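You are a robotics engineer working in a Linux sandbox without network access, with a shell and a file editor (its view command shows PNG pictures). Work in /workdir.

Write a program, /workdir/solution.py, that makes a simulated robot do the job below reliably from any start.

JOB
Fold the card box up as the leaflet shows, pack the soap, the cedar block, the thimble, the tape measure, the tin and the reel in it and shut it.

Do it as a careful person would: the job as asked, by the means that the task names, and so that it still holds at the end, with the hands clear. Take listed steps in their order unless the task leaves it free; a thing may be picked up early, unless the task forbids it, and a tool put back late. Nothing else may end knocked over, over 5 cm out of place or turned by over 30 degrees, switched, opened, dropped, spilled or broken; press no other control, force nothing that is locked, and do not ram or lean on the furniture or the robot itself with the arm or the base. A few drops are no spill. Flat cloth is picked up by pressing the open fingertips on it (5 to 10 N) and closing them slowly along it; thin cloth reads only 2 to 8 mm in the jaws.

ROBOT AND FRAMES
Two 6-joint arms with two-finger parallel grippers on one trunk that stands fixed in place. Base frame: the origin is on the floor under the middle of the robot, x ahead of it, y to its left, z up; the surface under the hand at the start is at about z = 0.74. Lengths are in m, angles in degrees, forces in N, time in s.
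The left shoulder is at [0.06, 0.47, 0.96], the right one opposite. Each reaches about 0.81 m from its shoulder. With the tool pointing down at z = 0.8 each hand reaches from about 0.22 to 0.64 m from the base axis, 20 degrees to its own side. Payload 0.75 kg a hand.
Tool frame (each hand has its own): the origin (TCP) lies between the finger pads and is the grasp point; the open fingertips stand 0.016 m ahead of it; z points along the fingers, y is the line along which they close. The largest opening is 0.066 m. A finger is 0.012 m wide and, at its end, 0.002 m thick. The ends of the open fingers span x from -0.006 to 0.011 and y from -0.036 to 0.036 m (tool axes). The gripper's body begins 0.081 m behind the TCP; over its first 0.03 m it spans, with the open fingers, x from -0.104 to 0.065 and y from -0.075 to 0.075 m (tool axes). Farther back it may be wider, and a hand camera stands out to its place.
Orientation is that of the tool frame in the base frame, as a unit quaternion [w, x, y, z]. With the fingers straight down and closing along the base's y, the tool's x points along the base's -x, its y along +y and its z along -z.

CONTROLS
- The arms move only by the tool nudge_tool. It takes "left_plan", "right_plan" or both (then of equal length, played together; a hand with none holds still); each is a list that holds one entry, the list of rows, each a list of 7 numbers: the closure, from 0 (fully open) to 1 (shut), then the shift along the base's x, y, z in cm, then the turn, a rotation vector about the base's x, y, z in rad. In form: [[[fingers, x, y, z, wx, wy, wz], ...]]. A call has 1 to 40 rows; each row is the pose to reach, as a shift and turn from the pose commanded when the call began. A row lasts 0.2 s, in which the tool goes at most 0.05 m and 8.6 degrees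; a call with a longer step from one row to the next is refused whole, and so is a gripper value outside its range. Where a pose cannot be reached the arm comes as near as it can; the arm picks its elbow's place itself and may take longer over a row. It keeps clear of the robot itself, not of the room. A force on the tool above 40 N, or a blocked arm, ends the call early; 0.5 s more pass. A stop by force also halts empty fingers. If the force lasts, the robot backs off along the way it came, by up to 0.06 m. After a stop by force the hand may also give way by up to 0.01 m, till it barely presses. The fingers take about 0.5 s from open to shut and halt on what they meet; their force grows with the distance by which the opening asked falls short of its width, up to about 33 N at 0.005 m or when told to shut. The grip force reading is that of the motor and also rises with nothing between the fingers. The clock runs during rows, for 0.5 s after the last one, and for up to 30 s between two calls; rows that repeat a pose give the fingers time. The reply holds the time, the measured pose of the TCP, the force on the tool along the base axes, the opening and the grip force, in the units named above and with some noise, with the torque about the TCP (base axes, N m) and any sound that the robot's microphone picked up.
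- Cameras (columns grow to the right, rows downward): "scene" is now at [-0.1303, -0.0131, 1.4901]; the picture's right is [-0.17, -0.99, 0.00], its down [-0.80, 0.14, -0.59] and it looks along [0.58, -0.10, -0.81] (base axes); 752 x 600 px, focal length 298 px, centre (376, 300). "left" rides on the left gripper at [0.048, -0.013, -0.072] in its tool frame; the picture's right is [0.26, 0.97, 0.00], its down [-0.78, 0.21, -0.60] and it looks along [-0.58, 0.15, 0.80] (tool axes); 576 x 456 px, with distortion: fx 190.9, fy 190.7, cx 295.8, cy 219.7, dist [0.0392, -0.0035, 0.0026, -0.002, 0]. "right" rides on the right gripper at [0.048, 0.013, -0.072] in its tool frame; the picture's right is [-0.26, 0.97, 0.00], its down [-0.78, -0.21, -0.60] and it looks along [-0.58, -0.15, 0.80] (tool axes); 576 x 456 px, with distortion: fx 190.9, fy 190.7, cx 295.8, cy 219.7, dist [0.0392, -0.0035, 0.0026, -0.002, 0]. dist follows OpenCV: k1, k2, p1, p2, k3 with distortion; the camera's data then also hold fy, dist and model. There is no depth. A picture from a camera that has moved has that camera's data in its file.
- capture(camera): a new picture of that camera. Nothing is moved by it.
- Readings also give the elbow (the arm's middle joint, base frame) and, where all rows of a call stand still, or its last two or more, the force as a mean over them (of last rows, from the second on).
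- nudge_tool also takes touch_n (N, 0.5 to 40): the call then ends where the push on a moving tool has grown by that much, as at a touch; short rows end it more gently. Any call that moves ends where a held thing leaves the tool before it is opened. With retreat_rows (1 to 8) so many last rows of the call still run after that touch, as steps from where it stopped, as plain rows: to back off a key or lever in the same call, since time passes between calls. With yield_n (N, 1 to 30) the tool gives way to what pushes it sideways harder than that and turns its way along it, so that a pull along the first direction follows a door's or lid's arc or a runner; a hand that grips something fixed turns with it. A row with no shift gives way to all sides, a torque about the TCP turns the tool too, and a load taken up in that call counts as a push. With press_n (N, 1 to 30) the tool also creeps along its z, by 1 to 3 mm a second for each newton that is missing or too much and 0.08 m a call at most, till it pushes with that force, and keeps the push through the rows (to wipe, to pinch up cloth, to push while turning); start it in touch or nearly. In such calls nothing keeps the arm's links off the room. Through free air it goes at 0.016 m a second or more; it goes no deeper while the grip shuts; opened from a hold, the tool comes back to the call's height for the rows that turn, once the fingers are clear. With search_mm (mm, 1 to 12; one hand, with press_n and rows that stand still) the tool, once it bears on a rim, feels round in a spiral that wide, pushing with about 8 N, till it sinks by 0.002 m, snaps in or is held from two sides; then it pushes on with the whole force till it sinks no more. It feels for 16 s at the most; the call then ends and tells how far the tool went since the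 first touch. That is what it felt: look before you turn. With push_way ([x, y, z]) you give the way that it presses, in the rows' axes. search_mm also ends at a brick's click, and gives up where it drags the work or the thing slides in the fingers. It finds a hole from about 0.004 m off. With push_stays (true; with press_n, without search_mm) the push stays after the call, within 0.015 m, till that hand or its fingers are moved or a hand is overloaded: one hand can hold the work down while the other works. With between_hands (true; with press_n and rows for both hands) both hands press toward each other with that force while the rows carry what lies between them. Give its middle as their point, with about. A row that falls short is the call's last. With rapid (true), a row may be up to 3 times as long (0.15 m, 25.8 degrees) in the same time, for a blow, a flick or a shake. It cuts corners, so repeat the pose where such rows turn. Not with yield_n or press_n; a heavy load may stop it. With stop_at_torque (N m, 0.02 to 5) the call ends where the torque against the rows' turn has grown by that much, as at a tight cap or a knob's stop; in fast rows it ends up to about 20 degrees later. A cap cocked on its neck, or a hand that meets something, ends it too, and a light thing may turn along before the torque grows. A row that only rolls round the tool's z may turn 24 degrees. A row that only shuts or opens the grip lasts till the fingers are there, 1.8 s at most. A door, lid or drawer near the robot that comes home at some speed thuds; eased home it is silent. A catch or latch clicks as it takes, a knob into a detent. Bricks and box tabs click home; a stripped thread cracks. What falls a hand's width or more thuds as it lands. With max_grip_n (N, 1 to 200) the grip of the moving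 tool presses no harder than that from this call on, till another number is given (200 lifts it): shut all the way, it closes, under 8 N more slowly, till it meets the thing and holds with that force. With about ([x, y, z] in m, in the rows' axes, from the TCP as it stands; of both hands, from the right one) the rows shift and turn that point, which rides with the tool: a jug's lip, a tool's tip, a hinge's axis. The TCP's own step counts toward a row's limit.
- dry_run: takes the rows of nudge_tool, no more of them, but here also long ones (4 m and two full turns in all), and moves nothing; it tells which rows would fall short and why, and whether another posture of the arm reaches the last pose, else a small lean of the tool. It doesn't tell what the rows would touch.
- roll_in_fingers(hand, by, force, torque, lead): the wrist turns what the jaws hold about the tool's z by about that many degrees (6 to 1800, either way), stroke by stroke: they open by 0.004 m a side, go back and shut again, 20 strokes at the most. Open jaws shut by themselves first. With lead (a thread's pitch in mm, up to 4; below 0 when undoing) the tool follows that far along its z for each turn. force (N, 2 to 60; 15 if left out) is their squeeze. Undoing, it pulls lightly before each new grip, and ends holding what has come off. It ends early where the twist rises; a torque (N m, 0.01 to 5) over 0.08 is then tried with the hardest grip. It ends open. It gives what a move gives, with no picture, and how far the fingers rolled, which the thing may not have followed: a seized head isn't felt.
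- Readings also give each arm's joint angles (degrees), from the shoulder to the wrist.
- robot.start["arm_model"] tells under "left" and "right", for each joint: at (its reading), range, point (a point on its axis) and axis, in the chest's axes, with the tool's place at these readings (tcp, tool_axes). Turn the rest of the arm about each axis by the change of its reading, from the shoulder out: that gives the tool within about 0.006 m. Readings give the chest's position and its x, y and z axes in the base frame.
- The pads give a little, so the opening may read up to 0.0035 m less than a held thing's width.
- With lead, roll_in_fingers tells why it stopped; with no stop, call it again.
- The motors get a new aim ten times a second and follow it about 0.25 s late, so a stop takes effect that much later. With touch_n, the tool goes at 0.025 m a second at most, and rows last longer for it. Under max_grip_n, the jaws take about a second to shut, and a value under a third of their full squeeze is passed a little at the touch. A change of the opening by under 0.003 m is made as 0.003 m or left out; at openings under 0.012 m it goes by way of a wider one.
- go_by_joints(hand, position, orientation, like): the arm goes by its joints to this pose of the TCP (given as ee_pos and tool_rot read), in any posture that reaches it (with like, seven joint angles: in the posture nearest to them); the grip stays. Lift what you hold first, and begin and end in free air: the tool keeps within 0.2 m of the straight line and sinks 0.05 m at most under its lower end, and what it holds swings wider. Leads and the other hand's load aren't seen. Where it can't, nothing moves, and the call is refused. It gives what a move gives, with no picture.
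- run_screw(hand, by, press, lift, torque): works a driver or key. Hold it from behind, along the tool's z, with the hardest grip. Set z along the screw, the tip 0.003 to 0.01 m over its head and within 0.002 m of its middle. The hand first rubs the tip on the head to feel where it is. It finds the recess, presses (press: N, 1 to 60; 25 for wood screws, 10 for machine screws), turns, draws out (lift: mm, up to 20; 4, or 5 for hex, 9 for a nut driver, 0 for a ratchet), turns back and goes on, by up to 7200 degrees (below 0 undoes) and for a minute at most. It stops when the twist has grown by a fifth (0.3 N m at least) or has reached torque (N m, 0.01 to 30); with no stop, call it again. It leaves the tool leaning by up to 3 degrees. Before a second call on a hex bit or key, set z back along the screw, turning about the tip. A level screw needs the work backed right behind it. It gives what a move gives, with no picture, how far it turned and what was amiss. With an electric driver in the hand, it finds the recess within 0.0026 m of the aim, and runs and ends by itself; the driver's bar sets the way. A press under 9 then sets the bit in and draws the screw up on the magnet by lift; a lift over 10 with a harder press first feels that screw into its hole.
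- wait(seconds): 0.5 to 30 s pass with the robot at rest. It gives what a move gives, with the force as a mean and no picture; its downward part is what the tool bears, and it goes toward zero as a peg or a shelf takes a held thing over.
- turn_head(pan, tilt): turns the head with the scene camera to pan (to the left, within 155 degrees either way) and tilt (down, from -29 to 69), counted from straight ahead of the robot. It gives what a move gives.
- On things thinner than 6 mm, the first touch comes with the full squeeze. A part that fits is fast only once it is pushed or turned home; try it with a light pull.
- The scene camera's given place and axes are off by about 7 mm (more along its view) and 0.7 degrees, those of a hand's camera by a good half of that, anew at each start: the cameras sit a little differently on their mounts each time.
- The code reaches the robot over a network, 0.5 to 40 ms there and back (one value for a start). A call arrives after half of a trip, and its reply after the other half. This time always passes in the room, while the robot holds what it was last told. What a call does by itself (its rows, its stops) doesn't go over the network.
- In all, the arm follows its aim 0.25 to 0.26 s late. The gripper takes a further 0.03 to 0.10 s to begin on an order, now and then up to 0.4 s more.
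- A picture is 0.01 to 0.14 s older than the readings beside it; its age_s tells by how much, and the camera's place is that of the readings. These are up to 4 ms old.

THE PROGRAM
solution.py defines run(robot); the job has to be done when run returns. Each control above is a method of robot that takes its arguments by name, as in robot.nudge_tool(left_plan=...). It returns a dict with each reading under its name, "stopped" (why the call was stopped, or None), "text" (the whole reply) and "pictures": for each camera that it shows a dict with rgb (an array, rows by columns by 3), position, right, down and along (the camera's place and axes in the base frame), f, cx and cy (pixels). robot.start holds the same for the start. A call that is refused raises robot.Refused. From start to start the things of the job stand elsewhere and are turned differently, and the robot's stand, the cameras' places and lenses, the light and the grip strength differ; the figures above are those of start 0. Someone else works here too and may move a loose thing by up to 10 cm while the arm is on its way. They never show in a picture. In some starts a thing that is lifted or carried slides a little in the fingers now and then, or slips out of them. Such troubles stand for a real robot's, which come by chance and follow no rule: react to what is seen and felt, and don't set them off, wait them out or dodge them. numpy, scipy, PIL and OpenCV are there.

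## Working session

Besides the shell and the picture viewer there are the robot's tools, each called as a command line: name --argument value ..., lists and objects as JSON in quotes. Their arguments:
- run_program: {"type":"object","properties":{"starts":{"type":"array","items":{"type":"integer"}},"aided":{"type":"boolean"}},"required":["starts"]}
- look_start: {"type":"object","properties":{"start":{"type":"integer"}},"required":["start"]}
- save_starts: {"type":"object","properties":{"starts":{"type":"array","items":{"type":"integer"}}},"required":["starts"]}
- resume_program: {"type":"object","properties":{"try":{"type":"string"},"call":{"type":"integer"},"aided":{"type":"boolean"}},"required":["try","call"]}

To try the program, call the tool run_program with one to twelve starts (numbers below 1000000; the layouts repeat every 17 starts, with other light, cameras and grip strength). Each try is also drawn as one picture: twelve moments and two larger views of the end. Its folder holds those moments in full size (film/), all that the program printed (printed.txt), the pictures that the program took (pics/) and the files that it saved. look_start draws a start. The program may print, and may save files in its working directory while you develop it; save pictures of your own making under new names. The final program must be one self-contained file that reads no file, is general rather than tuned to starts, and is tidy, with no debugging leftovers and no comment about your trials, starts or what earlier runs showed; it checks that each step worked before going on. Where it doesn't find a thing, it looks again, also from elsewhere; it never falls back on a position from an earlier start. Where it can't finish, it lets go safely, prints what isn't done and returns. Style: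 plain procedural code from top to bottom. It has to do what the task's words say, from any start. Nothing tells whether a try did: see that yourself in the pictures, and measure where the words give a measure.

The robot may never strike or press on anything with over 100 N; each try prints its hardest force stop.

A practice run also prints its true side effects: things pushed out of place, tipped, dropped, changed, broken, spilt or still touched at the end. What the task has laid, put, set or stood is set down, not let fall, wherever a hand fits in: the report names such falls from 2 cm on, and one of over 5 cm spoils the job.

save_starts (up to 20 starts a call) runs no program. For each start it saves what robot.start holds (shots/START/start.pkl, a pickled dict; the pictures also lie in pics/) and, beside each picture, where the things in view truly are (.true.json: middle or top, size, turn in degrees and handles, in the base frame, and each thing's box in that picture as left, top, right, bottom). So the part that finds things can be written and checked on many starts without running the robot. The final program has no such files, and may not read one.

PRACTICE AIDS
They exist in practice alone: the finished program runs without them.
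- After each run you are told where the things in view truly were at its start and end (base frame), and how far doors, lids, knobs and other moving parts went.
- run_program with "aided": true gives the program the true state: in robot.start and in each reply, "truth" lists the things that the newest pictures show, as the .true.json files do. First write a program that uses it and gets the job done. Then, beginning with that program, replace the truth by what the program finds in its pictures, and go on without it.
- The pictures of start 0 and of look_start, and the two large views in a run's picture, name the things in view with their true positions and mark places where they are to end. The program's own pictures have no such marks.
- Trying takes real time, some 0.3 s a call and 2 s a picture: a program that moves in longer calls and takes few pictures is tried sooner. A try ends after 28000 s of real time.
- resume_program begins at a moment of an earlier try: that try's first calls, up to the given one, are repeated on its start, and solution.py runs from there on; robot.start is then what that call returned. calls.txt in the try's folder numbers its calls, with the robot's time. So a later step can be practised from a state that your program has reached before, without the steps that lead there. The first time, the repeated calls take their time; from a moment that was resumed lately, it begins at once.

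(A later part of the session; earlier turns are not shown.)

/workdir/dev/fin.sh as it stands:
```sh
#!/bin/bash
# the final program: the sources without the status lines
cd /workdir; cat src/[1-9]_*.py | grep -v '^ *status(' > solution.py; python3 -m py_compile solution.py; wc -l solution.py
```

run_program --starts '[33,28,18,23,20,21]' --aided true

```text
start 33: the program ran to its end; ended at 1183 s after 775 calls; force stops 0; side effects: care reel was dropped, not set down; reel was let fall 8 cm into its place; picture: runs/103_start33/film.png
truly, at the start (base frame, m): card box middle [0.414, 0.1, 0.741], turned 179.0 degrees; soap middle [0.236, 0.25, 0.75], turned -123.0 degrees; card box inside top [0.414, 0.098, 0.743], turned 179.0 degrees; cedar block middle [0.334, -0.379, 0.749], turned -173.0 degrees; thimble middle [0.465, -0.279, 0.751], turned 3.0 degrees; tape measure middle [0.486, -0.341, 0.748], turned 81.0 degrees; tin middle [0.564, 0.285, 0.749], turned 51.0 degrees; reel middle [0.307, 0.433, 0.752], turned -10.0 degrees; card box front wall middle [0.416, 0.205, 0.741], turned to -0.0 degrees (shut 90.0, open 0.0); card box wall top middle [0.417, 0.233, 0.741], turned to -0.0 degrees (shut 90.0, open 0.0); card box right lid wing middle [0.3, -0.108, 0.741], turned to 0.0 degrees (shut 90.0, open 0.0); card box right front ear middle [0.296, 0.209, 0.741], turned to -0.0 degrees (shut 90.0, open 0.0); card box inner wall middle [0.417, 0.26, 0.741], turned to 0.0 degrees (shut 90.0, open 0.0); card box lid middle [0.41, -0.107, 0.741], turned to 0.0 degrees (shut 90.0, open 0.0); card box right side middle [0.293, 0.102, 0.741], turned to 0.0 degrees (shut 90.0, open 0.0); card box lid flap middle [0.408, -0.203,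 0.741], turned to 0.0 degrees (shut 90.0, open 0.0)
truly, at the end (base frame, m): card box middle [0.408, -0.003, 0.741], turned -180.0 degrees; soap middle [0.459, 0.021, 0.753], turned 179.0 degrees; card box inside top [0.408, -0.004, 0.743], turned -180.0 degrees; cedar block middle [0.334, -0.379, 0.749], turned -173.0 degrees; thimble middle [0.413, -0.453, 0.751], turned 4.0 degrees; tape measure middle [0.484, -0.403, 0.748], turned 81.0 degrees; tin middle [0.566, 0.402, 0.749], turned 51.0 degrees; reel middle [0.384, 0.049, 0.755], turned -9.0 degrees; card box lid flap middle [0.408, -0.256, 0.862], turned to 61.6 degrees (shut 90.0, open 0.0); card box right lid wing middle [0.319, -0.186, 0.818], turned to 98.9 degrees (shut 90.0, open 0.0); card box lid middle [0.408, -0.193, 0.801], turned to 11.2 degrees (shut 90.0, open 0.0); drum shell middle [0.515, -0.77, 0.802], turned -90.0 degrees; card box left lid wing middle [0.498, -0.186, 0.818], turned to 95.5 degrees (shut 90.0, open 0.0); drum head middle [0.318, -0.805, 0.749], turned -90.0 degrees
truly, parts that move: card box front wall turns from 90 (shut) to 0 (open) degrees: -0 at the start, -0 to 91.4 on the way, 89.5 at the end; card box wall top turns from 90 (shut) to 0 (open) degrees: -0 at the start, -0 to 98.4 on the way, 79.5 at the end; card box right lid wing turns from 90 (shut) to 0 (open) degrees: 0 at the start, 0 to 170 on the way, 98.9 at the end; card box right front ear turns from 90 (shut) to 0 (open) degrees: -0 at the start, -0 to 144.4 on the way, 89.6 at the end; card box inner wall turns from 90 (shut) to 0 (open) degrees: 0 at the start, -1.9 to 107.5 on the way, 99.5 at the end; card box lid turns from 90 (shut) to 0 (open) degrees: 0 at the start, -0.4 to 28.5 on the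 way, 11.2 at the end; card box right side turns from 90 (shut) to 0 (open) degrees: 0 at the start, 0 to 130.1 on the way, 89.5 at the end; card box lid flap turns from 90 (shut) to 0 (open) degrees: 0 at the start, -24.8 to 104.9 on the way, 61.6 at the end

start 28: the program ran to its end; ended at 1564 s after 1033 calls; force stops 0; side effects: care buttons was dropped, not set down; tin was let fall 11 cm into its place; picture: runs/103_start28/film.png
truly, at the start (base frame, m): card box middle [0.443, -0.026, 0.741], turned -3.0 degrees; soap middle [0.574, 0.424, 0.75], turned 90.0 degrees; card box inside top [0.443, -0.025, 0.743], turned -3.0 degrees; cedar block middle [0.349, -0.341, 0.749], turned 111.0 degrees; thimble middle [0.63, -0.059, 0.751], turned -50.0 degrees; tape measure middle [0.63, -0.293, 0.748], turned -177.0 degrees; tin middle [0.736, 0.34, 0.749], turned 35.0 degrees; reel middle [0.529, 0.333, 0.752], turned -7.0 degrees; card box left lid wing middle [0.345, 0.189, 0.741], turned to 0.0 degrees (shut 90.0, open 0.0); card box left back ear middle [0.329, 0.086, 0.741], turned to 0.0 degrees (shut 90.0, open 0.0); card box left front ear middle [0.316, -0.126, 0.741], turned to -0.0 degrees (shut 90.0, open 0.0); card box wall top middle [0.435, -0.159, 0.741], turned to -0.0 degrees (shut 90.0, open 0.0); card box front wall middle [0.436, -0.132, 0.741], turned to -0.0 degrees (shut 90.0, open 0.0); card box inner wall middle [0.433, -0.186, 0.741], turned to 0.0 degrees (shut 90.0, open 0.0); card box lid middle [0.455, 0.18, 0.741], turned to 0.0 degrees (shut 90.0, open 0.0); card box left side middle [0.322, -0.019, 0.741], turned to 0.0 degrees (shut 90.0, open 0.0)
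truly, at the end (base frame, m): card box middle [0.405, -0.006, 0.741], turned 1.0 degrees
truly, parts that move: card box left lid wing turns from 90 (shut) to 0 (open) degrees: 0 at the start, 0 to 164.4 on the way, 93.9 at the end; card box left back ear turns from 90 (shut) to 0 (open) degrees: 0 at the start, 0 to 145.2 on the way, 90 at the end; card box left front ear turns from 90 (shut) to 0 (open) degrees: -0 at the start, -0 to 145.7 on the way, 89.6 at the end; card box wall top turns from 90 (shut) to 0 (open) degrees: -0 at the start, -0 to 98.4 on the way, 80.3 at the end; card box front wall turns from 90 (shut) to 0 (open) degrees: -0 at the start, -0 to 91.4 on the way, 89.5 at the end; card box inner wall turns from 90 (shut) to 0 (open) degrees: 0 at the start, -1.8 to 105.6 on the way, 98.7 at the end; card box lid turns from 90 (shut) to 0 (open) degrees: 0 at the start, -0.4 to 94.4 on the way, 94.3 at the end; card box left side turns from 90 (shut) to 0 (open) degrees: 0 at the start, 0 to 132.1 on the way, 89.9 at the end

start 18: the program ran to its end; ended at 1335 s after 823 calls; force stops 0; side effects: care thimble was dropped, not set down; care buttons was dropped, not set down; thimble was let fall 14 cm into its place; tin was let fall 7 cm into its place; picture: runs/103_start18/film.png
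truly, at the start (base frame, m): card box middle [0.418, -0.011, 0.741], turned -164.0 degrees; soap middle [0.49, 0.216, 0.75], turned 140.0 degrees; card box inside top [0.418, -0.013, 0.743], turned -164.0 degrees; cedar block middle [0.421, -0.495, 0.749], turned 135.0 degrees; thimble middle [0.299, -0.313, 0.751], turned -119.0 degrees; tape measure middle [0.541, -0.481, 0.748], turned 35.0 degrees; tin middle [0.646, 0.115, 0.749], turned 18.0 degrees; reel middle [0.335, 0.228, 0.752], turned 76.0 degrees; card box front wall middle [0.389, 0.091, 0.741], turned to -0.0 degrees (shut 90.0, open 0.0); card box wall top middle [0.381, 0.117, 0.741], turned to -0.0 degrees (shut 90.0, open 0.0); card box inner wall middle [0.374, 0.143, 0.741], turned to 0.0 degrees (shut 90.0, open 0.0); card box right front ear middle [0.272, 0.059, 0.741], turned to -0.0 degrees (shut 90.0, open 0.0); card box right side middle [0.302, -0.044, 0.741], turned to 0.0 degrees (shut 90.0, open 0.0); card box left front ear middle [0.504, 0.125, 0.741], turned to -0.0 degrees (shut 90.0, open 0.0); card box left side middle [0.534, 0.022, 0.741], turned to 0.0 degrees (shut 90.0, open 0.0); card box right lid wing middle [0.368, -0.243, 0.741], turned to 0.0 degrees (shut 90.0, open 0.0)
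truly, at the end (base frame, m): card box middle [0.407, -0.002, 0.741], turned 179.0 degrees; soap middle [0.454, 0.022, 0.753], turned 0.0 degrees; card box inside top [0.407, -0.004, 0.743], turned 179.0 degrees; cedar block middle [0.459, -0.038, 0.752], turned 178.0 degrees; thimble middle [0.425, -0.085, 0.751], turned 114.0 degrees; tape measure middle [0.393, -0.034, 0.751], turned 32.0 degrees; tin middle [0.348, 0.018, 0.752], turned -22.0 degrees; reel middle [0.4, 0.019, 0.755], turned 79.0 degrees; card box lid flap middle [0.403, -0.291, 0.78], turned to 60.6 degrees (shut 90.0, open 0.0); card box right lid wing middle [0.314, -0.207, 0.772], turned to 95.5 degrees (shut 90.0, open 0.0); card box lid middle [0.405, -0.208, 0.753], turned to 3.8 degrees (shut 90.0, open 0.0)
truly, parts that move: card box front wall turns from 90 (shut) to 0 (open) degrees: -0 at the start, -0 to 91.4 on the way, 89.4 at the end; card box wall top turns from 90 (shut) to 0 (open) degrees: -0 at the start, -0 to 98.4 on the way, 90 at the end; card box inner wall turns from 90 (shut) to 0 (open) degrees: 0 at the start, -2 to 108.2 on the way, 89.2 at the end; card box right front ear turns from 90 (shut) to 0 (open) degrees: -0 at the start, -0 to 145.8 on the way, 89.6 at the end; card box right side turns from 90 (shut) to 0 (open) degrees: 0 at the start, 0 to 133.5 on the way, 89.3 at the end; card box left front ear turns from 90 (shut) to 0 (open) degrees: -0 at the start, -3 to 147.3 on the way, 89.6 at the end; card box left side turns from 90 (shut) to 0 (open) degrees: 0 at the start, 0 to 135.9 on the way, 89.3 at the end; card box right lid wing turns from 90 (shut) to 0 (open) degrees: 0 at the start, 0 to 172 on the way, 95.5 at the end

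start 23: the program ran to its end; ended at 1593 s after 1060 calls; force stops 0; side effects: care soap was dropped, not set down; soap was let fall 8 cm into its place; picture: runs/103_start23/film.png
truly, at the start (base frame, m): card box middle [0.452, -0.073, 0.741], turned 12.0 degrees; soap middle [0.428, 0.318, 0.75], turned 37.0 degrees; card box inside top [0.452, -0.071, 0.743], turned 12.0 degrees; cedar block middle [0.617, -0.493, 0.749], turned -94.0 degrees; thimble middle [0.487, -0.321, 0.751], turned 158.0 degrees; tape measure middle [0.703, -0.363, 0.748], turned 53.0 degrees; tin middle [0.392, 0.415, 0.749], turned 146.0 degrees; reel middle [0.343, 0.308, 0.752], turned -77.0 degrees; card box left lid wing middle [0.301, 0.109, 0.741], turned to 0.0 degrees (shut 90.0, open 0.0); card box lid middle [0.41, 0.129, 0.741], turned to 0.0 degrees (shut 90.0, open 0.0); card box lid flap middle [0.391, 0.223, 0.741], turned to 0.0 degrees (shut 90.0, open 0.0); card box left side middle [0.334, -0.098, 0.741], turned to 0.0 degrees (shut 90.0, open 0.0); card box left back ear middle [0.313, 0.005, 0.741], turned to 0.0 degrees (shut 90.0, open 0.0); card box back wall middle [0.431, 0.03, 0.741], turned to -0.0 degrees (shut 90.0, open 0.0); card box left front ear middle [0.356, -0.203, 0.741], turned to -0.0 degrees (shut 90.0, open 0.0); card box right lid wing middle [0.518, 0.154, 0.741], turned to 0.0 degrees (shut 90.0, open 0.0)
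truly, at the end (base frame, m): card box middle [0.409, 0.007, 0.741], turned 0.0 degrees; soap middle [0.456, 0.093, 0.762], turned 4.0 degrees; card box inside top [0.409, 0.008, 0.743], turned 0.0 degrees; cedar block middle [0.462, -0.017, 0.752], turned 0.0 degrees; thimble middle [0.342, -0.016, 0.754], turned 157.0 degrees; tape measure middle [0.396, -0.017, 0.751], turned 5.0 degrees; tin middle [0.354, 0.041, 0.752], turned 147.0 degrees; reel middle [0.402, 0.04, 0.755], turned -78.0 degrees; card box lid flap middle [0.411, 0.287, 0.81], turned to 60.6 degrees (shut 90.0, open 0.0); card box left lid wing middle [0.321, 0.208, 0.788], turned to 97.5 degrees (shut 90.0, open 0.0); card box lid middle [0.411, 0.209, 0.769], turned to 9.1 degrees (shut 90.0, open 0.0); card box right lid wing middle [0.5, 0.206, 0.788], turned to 98.3 degrees (shut 90.0, open 0.0)
truly, parts that move: card box left lid wing turns from 90 (shut) to 0 (open) degrees: 0 at the start, -0.5 to 162.7 on the way, 97.5 at the end; card box lid turns from 90 (shut) to 0 (open) degrees: 0 at the start, -0.4 to 29.2 on the way, 9.1 at the end; card box lid flap turns from 90 (shut) to 0 (open) degrees: 0 at the start, -30.2 to 103.9 on the way, 60.6 at the end; card box left side turns from 90 (shut) to 0 (open) degrees: 0 at the start, 0 to 133.2 on the way, 89.6 at the end; card box left back ear turns from 90 (shut) to 0 (open) degrees: 0 at the start, 0 to 147.5 on the way, 75.5 at the end; card box back wall turns from 90 (shut) to 0 (open) degrees: -0 at the start, -0.4 to 45.5 on the way, 7.1 at the end; card box left front ear turns from 90 (shut) to 0 (open) degrees: -0 at the start, -0 to 145.9 on the way, 89.6 at the end; card box right lid wing turns from 90 (shut) to 0 (open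) degrees: 0 at the start, -0.1 to 164 on the way, 98.3 at the end

start 20: the program ran to its end; ended at 1582 s after 1030 calls; force stops 0; side effects: care thimble was dropped, not set down; thimble was let fall 16 cm into its place; picture: runs/103_start20/film.png
truly, at the start (base frame, m): card box middle [0.461, 0.038, 0.741], turned 170.0 degrees; soap middle [0.327, 0.25, 0.75], turned 178.0 degrees; card box inside top [0.461, 0.036, 0.743], turned 170.0 degrees; cedar block middle [0.466, -0.359, 0.749], turned 149.0 degrees; thimble middle [0.665, -0.249, 0.751], turned 0.0 degrees; tape measure middle [0.3, -0.329, 0.748], turned 110.0 degrees; tin middle [0.578, 0.314, 0.749], turned -100.0 degrees; reel middle [0.5, 0.265, 0.752], turned -121.0 degrees; card box right lid wing middle [0.317, -0.15, 0.741], turned to 0.0 degrees (shut 90.0, open 0.0); card box right back ear middle [0.325, -0.045, 0.741], turned to 0.0 degrees (shut 90.0, open 0.0); card box lid middle [0.426, -0.165, 0.741], turned to 0.0 degrees (shut 90.0, open 0.0); card box back wall middle [0.443, -0.066, 0.741], turned to -0.0 degrees (shut 90.0, open 0.0); card box lid flap middle [0.41, -0.26, 0.741], turned to 0.0 degrees (shut 90.0, open 0.0); card box right side middle [0.342, 0.058, 0.741], turned to 0.0 degrees (shut 90.0, open 0.0); card box left lid wing middle [0.535, -0.187, 0.741], turned to 0.0 degrees (shut 90.0, open 0.0); card box right front ear middle [0.36, 0.164, 0.741], turned to -0.0 degrees (shut 90.0, open 0.0)
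truly, at the end (base frame, m): card box middle [0.407, -0.01, 0.741], turned -179.0 degrees; soap middle [0.46, 0.015, 0.753], turned -180.0 degrees; card box inside top [0.407, -0.012, 0.743], turned -179.0 degrees; cedar block middle [0.456, -0.046, 0.752], turned -1.0 degrees; thimble middle [0.463, -0.136, 0.755], turned -164.0 degrees; tape measure middle [0.391, -0.042, 0.751], turned 116.0 degrees; tin middle [0.346, 0.008, 0.752], turned -100.0 degrees; reel middle [0.395, 0.015, 0.755], turned 151.0 degrees; card box lid flap middle [0.41, -0.298, 0.786], turned to 60.8 degrees (shut 90.0, open 0.0); card box right lid wing middle [0.318, -0.217, 0.775], turned to 93.1 degrees (shut 90.0, open 0.0); card box lid middle [0.409, -0.215, 0.756], turned to 4.8 degrees (shut 90.0, open 0.0)
truly, parts that move: card box right lid wing turns from 90 (shut) to 0 (open) degrees: 0 at the start, 0 to 172 on the way, 93.1 at the end; card box right back ear turns from 90 (shut) to 0 (open) degrees: 0 at the start, 0 to 145.7 on the way, 86.6 at the end; card box lid turns from 90 (shut) to 0 (open) degrees: 0 at the start, -0.5 to 28.5 on the way, 4.8 at the end; card box back wall turns from 90 (shut) to 0 (open) degrees: -0 at the start, -0.3 to 50.5 on the way, 3.7 at the end; card box lid flap turns from 90 (shut) to 0 (open) degrees: 0 at the start, -26.4 to 104.2 on the way, 60.8 at the end; card box right side turns from 90 (shut) to 0 (open) degrees: 0 at the start, 0 to 131.5 on the way, 89.4 at the end; card box left lid wing turns from 90 (shut) to 0 (open) degrees: 0 at the start, 0 to 167.3 on the way, 100.4 at the end; card box right front ear turns from 90 (shut) to 0 (open) degrees: -0 at the start, -0 to 147.7 on the way, 89.6 at the end

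start 21: the program ran to its end; ended at 1130 s after 681 calls; force stops 0; side effects: none; picture: runs/103_start21/film.png
truly, at the start (base frame, m): card box middle [0.477, 0.011, 0.741], turned 175.0 degrees; soap middle [0.321, 0.267, 0.75], turned -178.0 degrees; card box inside top [0.477, 0.01, 0.743], turned 175.0 degrees; cedar block middle [0.607, -0.363, 0.749], turned 130.0 degrees; thimble middle [0.281, -0.293, 0.751], turned -144.0 degrees; tape measure middle [0.32, -0.374, 0.748], turned -85.0 degrees; tin middle [0.627, 0.255, 0.749], turned -8.0 degrees; reel middle [0.524, 0.27, 0.752], turned 6.0 degrees; card box right front ear middle [0.366, 0.128, 0.741], turned to -0.0 degrees (shut 90.0, open 0.0); card box right side middle [0.357, 0.021, 0.741], turned to 0.0 degrees (shut 90.0, open 0.0); card box right lid wing middle [0.35, -0.188, 0.741], turned to 0.0 degrees (shut 90.0, open 0.0); card box right back ear middle [0.349, -0.084, 0.741], turned to 0.0 degrees (shut 90.0, open 0.0); card box front wall middle [0.486, 0.117, 0.741], turned to -0.0 degrees (shut 90.0, open 0.0); card box wall top middle [0.488, 0.144, 0.741], turned to -0.0 degrees (shut 90.0, open 0.0); card box inner wall middle [0.49, 0.171, 0.741], turned to 0.0 degrees (shut 90.0, open 0.0); card box lid middle [0.461, -0.194, 0.741], turned to 0.0 degrees (shut 90.0, open 0.0)
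truly, at the end (base frame, m): card box middle [0.487, 0.118, 0.741], turned -3.0 degrees; soap middle [0.46, 0.017, 0.75], turned -3.0 degrees; card box inside top [0.487, 0.119, 0.743], turned -3.0 degrees; cedar block middle [0.602, -0.398, 0.749], turned -1.0 degrees; thimble middle [0.286, -0.448, 0.751], turned -144.0 degrees; tape measure middle [0.32, -0.374, 0.748], turned -85.0 degrees; tin middle [0.611, 0.403, 0.749], turned -8.0 degrees; card box lid flap middle [0.499, 0.386, 0.838], turned to 57.4 degrees (shut 90.0, open 0.0); card box left lid wing middle [0.407, 0.314, 0.803], turned to 100.3 degrees (shut 90.0, open 0.0); card box lid middle [0.495, 0.315, 0.785], turned to 12.6 degrees (shut 90.0, open 0.0); card box right lid wing middle [0.585, 0.306, 0.803], turned to 96.4 degrees (shut 90.0, open 0.0); card box left back ear middle [0.42, 0.201, 0.766], turned to 86.3 degrees (shut 90.0, open 0.0)
truly, parts that move: card box right front ear turns from 90 (shut) to 0 (open) degrees: -0 at the start, -0.2 to 149.6 on the way, 89.6 at the end; card box right side turns from 90 (shut) to 0 (open) degrees: 0 at the start, 0 to 133.8 on the way, 89.8 at the end; card box right lid wing turns from 90 (shut) to 0 (open) degrees: 0 at the start, 0 to 165.1 on the way, 96.4 at the end; card box right back ear turns from 90 (shut) to 0 (open) degrees: 0 at the start, -0.1 to 147.6 on the way, 87.7 at the end; card box front wall turns from 90 (shut) to 0 (open) degrees: -0 at the start, -0 to 91.5 on the way, 89.5 at the end; card box wall top turns from 90 (shut) to 0 (open) degrees: -0 at the start, -0 to 98 on the way, 81 at the end; card box inner wall turns from 90 (shut) to 0 (open) degrees: 0 at the start, -2.8 to 110.5 on the way, 98 at the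 end; card box lid turns from 90 (shut) to 0 (open) degrees: 0 at the start, -0.4 to 29.8 on the way, 12.6 at the end
```

```bash
cd /workdir; for s in 33 28 18 23 20 21; do echo "== $s"; grep -E "PRINT|REFUSED" runs/103_start$s/log.txt | cut -c1-165; done
```

```text
== 33
229 323s PRINT fold side far: the box has moved
619 987s PRINT drops {'reel': np.float64(-0.06), 'tape measure': np.float64(0.28), 'thimble': np.float64(0.06)}
648 1033s PRINT pack reel: TEST DROP at -0.060 -> [ 0.018 -0.052  0.015] tilt 0
674 1067s PRINT pack reel: the reel is not seen twice at one place
697 1094s PRINT pack reel: the reel is not seen twice at one place
720 1120s PRINT pack reel: the reel is not seen twice at one place
743 1146s PRINT pack reel: the reel is not seen twice at one place
766 1173s PRINT pack reel: the reel is not seen twice at one place
774 1182s PRINT Not done: "pack reel" and the steps after it.  Packed: soap.
== 28
38 45s PRINT clear table: the reel is not in the fingers
259 362s PRINT fold side far: the box has moved
401 572s REFUSED go_by_joints refused: it found no way there; nothing moved
401 572s PRINT fold ear near front ear: go_by_joints refused: it found no way there; nothing moved
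661 1040s PRINT drops {'tape measure': np.float64(-0.125), 'soap': np.float64(0.31), 'tin': np.float64(0.1)}
675 1059s PRINT pack soap: TEST DROP at 0.310 -> [-0.135  0.311  0.01 ] tilt 0
803 1255s PRINT pack tin: TEST DROP at 0.100 -> [0.005 0.083 0.016] tilt 11
889 1356s PRINT The tin left the fingers and is not seen again: it may lie on the lid, and slide in from there.
920 1403s PRINT pack tape measure: TEST DROP at -0.125 -> [-0.052 -0.129  0.008] tilt 0
1032 1560s PRINT The box is folded, packed and shut.
== 18
559 952s PRINT drops {'tin': np.float64(-0.06), 'tape measure': np.float64(0.31), 'thimble': np.float64(0.16)}
601 1020s PRINT pack tin: the tin is not in the fingers
626 1055s PRINT pack tin: TEST DROP at -0.060 -> [ 0.04  -0.029  0.012] tilt 180
682 1141s PRINT pack tape measure: TEST DROP at 0.310 -> [-0.095  0.313  0.008] tilt 0
786 1291s PRINT pack thimble: TEST DROP at 0.160 -> [-0.025  0.084  0.012] tilt 104
798 1310s PRINT pack thimble: the thimble is out of reach
803 1315s PRINT pack thimble: the thimble is out of reach
808 1320s PRINT pack thimble: the thimble is out of reach
813 1325s PRINT pack thimble: the thimble is out of reach
818 1330s PRINT pack thimble: the thimble is out of reach
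822 1332s PRINT Not done: "pack thimble" and the steps after it.  Packed: soap, reel, tin, cedar block, tape measure.
== 23
214 295s PRINT fold side far: the box has moved
576 932s PRINT drops {'tape measure': np.float64(-0.105), 'reel': np.float64(0.31), 'soap': np.float64(0.1)}
587 952s PRINT pack soap: TEST DROP at 0.100 -> [-0.053  0.106  0.021] tilt 90
624 995s PRINT pack soap: the box is not as expected
644 1026s PRINT pack soap: the box is not as expected
733 1126s PRINT The soap left the fingers and is not seen again: it may lie on the lid, and slide in from there.
745 1143s PRINT pack reel: TEST DROP at 0.310 -> [0.053 0.315 0.012] tilt 0
810 1242s PRINT pack reel: the reel is not in the fingers
907 1391s PRINT pack tape measure: TEST DROP at -0.105 -> [-0.035 -0.176  0.008] tilt 180
958 1463s PRINT shut lid: the left hand finds no way to reach its work
976 1485s PRINT shut lid: the left hand finds no way to reach its work
995 1509s PRINT shut lid: the left hand finds no way to reach its work
1014 1533s PRINT shut lid: the left hand finds no way to reach its work
1033 1556s PRINT shut lid: the left hand finds no way to reach its work
1051 1579s PRINT shut lid: the left hand finds no way to reach its work
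1059 1590s PRINT Not done: "shut lid" and the steps after it.  Packed: soap, reel, tin, cedar block, tape measure, thimble.
== 20
266 388s PRINT fold side far: the box has moved
630 1031s PRINT drops {'reel': np.float64(-0.105), 'tape measure': np.float64(0.28), 'thimble': np.float64(0.22)}
658 1077s PRINT pack reel: TEST DROP at -0.105 -> [-0.003 -0.101  0.012] tilt 0
729 1191s PRINT pack tape measure: TEST DROP at 0.280 -> [0.09  0.238 0.008] tilt 0
826 1333s PRINT pack thimble: TEST DROP at 0.220 -> [-0.06   0.131  0.015] tilt 103
915 1437s PRINT The thimble left the fingers and is not seen again: it may lie on the lid, and slide in from there.
927 1453s PRINT shut lid: the right hand finds no way to reach its work
948 1477s PRINT shut lid: the right hand finds no way to reach its work
966 1500s PRINT shut lid: the right hand finds no way to reach its work
985 1523s PRINT shut lid: the right hand finds no way to reach its work
1003 1545s PRINT shut lid: the right hand finds no way to reach its work
1021 1568s PRINT shut lid: the right hand finds no way to reach its work
1029 1578s PRINT Not done: "shut lid" and the steps after it.  Packed: soap, reel, tin, cedar block, tape measure, thimble.
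== 21
560 931s REFUSED go_by_joints refused: it found no way there; nothing moved
560 931s PRINT squeeze wing far wing: go_by_joints refused: it found no way there; nothing moved
616 1020s PRINT drops {'soap': np.float64(-0.105), 'thimble': np.float64(0.31), 'tape measure': np.float64(0.22)}
627 1039s PRINT pack soap: TEST DROP at -0.105 -> [-0.021 -0.107  0.01 ] tilt 0
651 1080s PRINT pack soap: the box is not as expected
660 1098s PRINT pack soap: the box is not as expected
665 1105s PRINT pack soap: the box is not as expected
670 1112s PRINT pack soap: the box is not as expected
675 1119s PRINT pack soap: the box is not as expected
680 1126s PRINT Not done: "pack soap" and the steps after it.  Packed: nothing.
```

```bash
cd /workdir && ls -ld --time-style=full-iso runs/102_start33 runs/103_* solution.py | cut -c30-; dev/fin.sh; echo; sed -n '/TEST DROP/,$p' runs/103_start21/log.txt | cut -c1-150 | head -14; echo; sed -n '/TEST DROP/,$p' runs/103_start33/log.txt | cut -c1-150 | head -12; echo; sed -n '/pack thimble: TEST DROP/,$p' runs/103_start20/log.txt | grep -v "locate thimble [lr]" | cut -c1-150 | head -22; echo; sed -n '/pack thimble: TEST DROP/,$p' runs/103_start18/log.txt | cut -c1-150 | head -6; echo;  sed -n '/pack soap: TEST DROP/,$p' runs/103_start23/log.txt | grep look | cut -c1-150 | head -12
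```

```text
6 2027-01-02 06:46:15.864441920 +0000 runs/102_start33
6 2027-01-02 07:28:33.076534653 +0000 runs/103_start18
6 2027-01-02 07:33:21.092545180 +0000 runs/103_start20
6 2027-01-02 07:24:08.628524988 +0000 runs/103_start21
6 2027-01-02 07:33:33.044545617 +0000 runs/103_start23
6 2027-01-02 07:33:43.164545986 +0000 runs/103_start28
6 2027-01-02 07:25:21.212527641 +0000 runs/103_start33
2 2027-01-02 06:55:31.444462226 +0000 solution.py
1877 solution.py

627 1039s PRINT pack soap: TEST DROP at -0.105 -> [-0.021 -0.107  0.01 ] tilt 0
636 1053s look l 0.82 0.408 -0.000 -3.0 err 7 -7 -4.0 tilt 6 | 
638 1055s locate reel scene [   0.534    0.4   -152.747] err [ 9.4 -1.6]   
641 1060s locate soap left [  0.426   0.105 179.603] err [ 3.4 -1.9] -1  
651 1080s look l -1.00 0.499 0.190 -69.6 err 13 72 -247.6 tilt 1 | 
651 1080s PRINT pack soap: the box is not as expected
660 1098s look l -1.00 0.500 0.323 -77.8 err 13 205 -254.8 | 
660 1098s PRINT pack soap: the box is not as expected
665 1105s look l -1.00 0.499 0.292 -82.8 err 12 174 -259.8 | 
665 1105s PRINT pack soap: the box is not as expected
670 1112s look l -1.00 0.519 0.307 -101.2 err 32 189 -278.2 | 
670 1112s PRINT pack soap: the box is not as expected
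675 1119s look l -1.00 0.523 0.304 -99.2 err 36 186 -276.2 | 
675 1119s PRINT pack soap: the box is not as expected

648 1033s PRINT pack reel: TEST DROP at -0.060 -> [ 0.018 -0.052  0.015] tilt 0
657 1046s look l 0.97 0.404 -0.004 -0.2 err -4 -1 -0.2 | 
662 1052s locate reel left [ 0.33   0.019 95.24 ] err [-54.2 -30.5]   
666 1057s locate reel left [  0.376   0.048 176.084] err [-7.8 -0.8]   
670 1062s locate reel left [ 0.327  0.018 88.646] err [-56.8 -30.9]   
674 1067s locate reel left [  0.377   0.048 175.463] err [-7.5 -0.5]   
674 1067s PRINT pack reel: the reel is not seen twice at one place
682 1076s look l 0.97 0.404 -0.004 -0.2 err -4 -1 -0.2 | 
685 1079s locate reel left [ 0.328  0.019 87.984] err [-56.4 -30.1]   
689 1084s locate reel left [   0.378    0.047 -179.491] err [-6.1 -1.7]   
693 1089s locate reel left [ 0.328  0.017 91.021] err [-56.3 -31.6]   
697 1094s locate reel left [  0.377   0.048 172.849] err [-6.7 -1.2]   

826 1333s PRINT pack thimble: TEST DROP at 0.220 -> [-0.06   0.131  0.015] tilt 103
835 1349s look l 0.71 0.400 -0.002 -0.6 err -6 2 -1.6 | 
837 1351s locate thimble scene None  [0.464, -0.131, 0.753] TILT
859 1370s    chose clamp 40
863 1375s look l 0.69 0.401 -0.004 -0.1 err -5 -0 -1.1 | back 18(2)
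869 1384s look l 0.62 0.400 0.181 0.8 err -4 2 1.8 | back 18(2)
875 1394s locate thimble scene None  [0.461, 0.052, 0.754] TILT
876 1394s locate thimble scene None  [0.461, 0.052, 0.754] TILT
898 1413s    chose clamp 35
902 1418s look l 0.69 0.399 0.182 -0.5 err -5 2 -0.5 | back 18(3)
909 1427s look l 0.63 0.401 0.001 0.1 err -6 2 -0.9 | back 18(3)
915 1437s locate thimble scene None  [0.463, -0.129, 0.754] TILT
915 1437s PRINT The thimble left the fingers and is not seen again: it may lie on the lid, and slide in from there.
915 1437s MARK pack thimble
919 1441s look l 0.98 0.405 0.000 0.6 err -1 2 -0.4 | back 0(3) lid 8? flap 61?
919 1441s    chose lower_lid 45
923 1447s look l 0.99 0.404 0.002 0.9 err -2 4 -0.1 | 
927 1453s PRINT shut lid: the right hand finds no way to reach its work
935 1462s look l 0.98 0.403 0.001 0.9 err -3 5 -0.1 | back -0? lid 9?
939 1466s look l 0.97 0.404 -0.001 0.8 err -2 3 -0.2 | back 0(3) lid 9? flap 60?
939 1466s    chose lower_lid 45
943 1471s look l 0.98 0.404 0.000 0.9 err -2 4 -0.1 | 

786 1291s PRINT pack thimble: TEST DROP at 0.160 -> [-0.025  0.084  0.012] tilt 104
787 1298s    ! stopped in row 26 (right hand): the force on the tool changed by as much as was asked; the commanded pose now lies on the row's li
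796 1308s look l 0.67 0.401 -0.003 -3.0 err -6 -1 -2.0 | top 80(90) inner 99(89)
798 1310s locate thimble scene [  0.802  -0.397 168.628] err [ 376.8 -312.4]   TILT
798 1310s PRINT pack thimble: the thimble is out of reach
802 1313s look l 0.68 0.401 -0.003 -2.8 err -6 -1 -1.8 | top 80(90) inner 99(89)

596 967s look r 0.49 0.411 -0.021 -6.0 err 4 -13 -6.0 tilt 15 | 
624 995s look r -1.00 0.390 -0.019 -7.0 err -17 -11 -7.0 tilt 15 | 
632 1006s look r 0.52 0.408 -0.024 -11.4 err 1 -16 -11.4 tilt 15 | 
644 1026s look l -1.00 0.436 0.047 -9.7 err 14 25 -1.7 tilt 1 | back 19(6) lid 16(11) fBE 88(93)
653 1040s look r 0.66 0.417 0.018 -9.7 err -5 1 -0.7 | fBE 88(94)
681 1065s look r 0.73 0.417 0.019 -8.9 err -5 2 0.1 | back 19(5) fBE 88(94)
687 1073s look r 0.64 0.401 0.180 -0.2 err -6 2 -0.2 | back 19(5) fBE 88(94)
720 1107s look r 0.69 0.399 0.181 -0.8 err -8 1 -0.8 | back 19(5) fBE 88(94)
727 1116s look r 0.71 0.402 0.002 1.0 err -7 3 0.0 | back 19(6) fBE 88(94)
754 1159s look r 0.67 0.404 0.000 0.4 err -6 1 -0.6 | fBE 88(94)
760 1167s look r 0.71 0.403 0.000 0.8 err -7 1 -0.2 | back 19(6) fBE 88(94)
766 1175s look r 0.71 0.400 0.181 0.6 err -7 3 0.6 | back 19(6) fBE 88(94)
```

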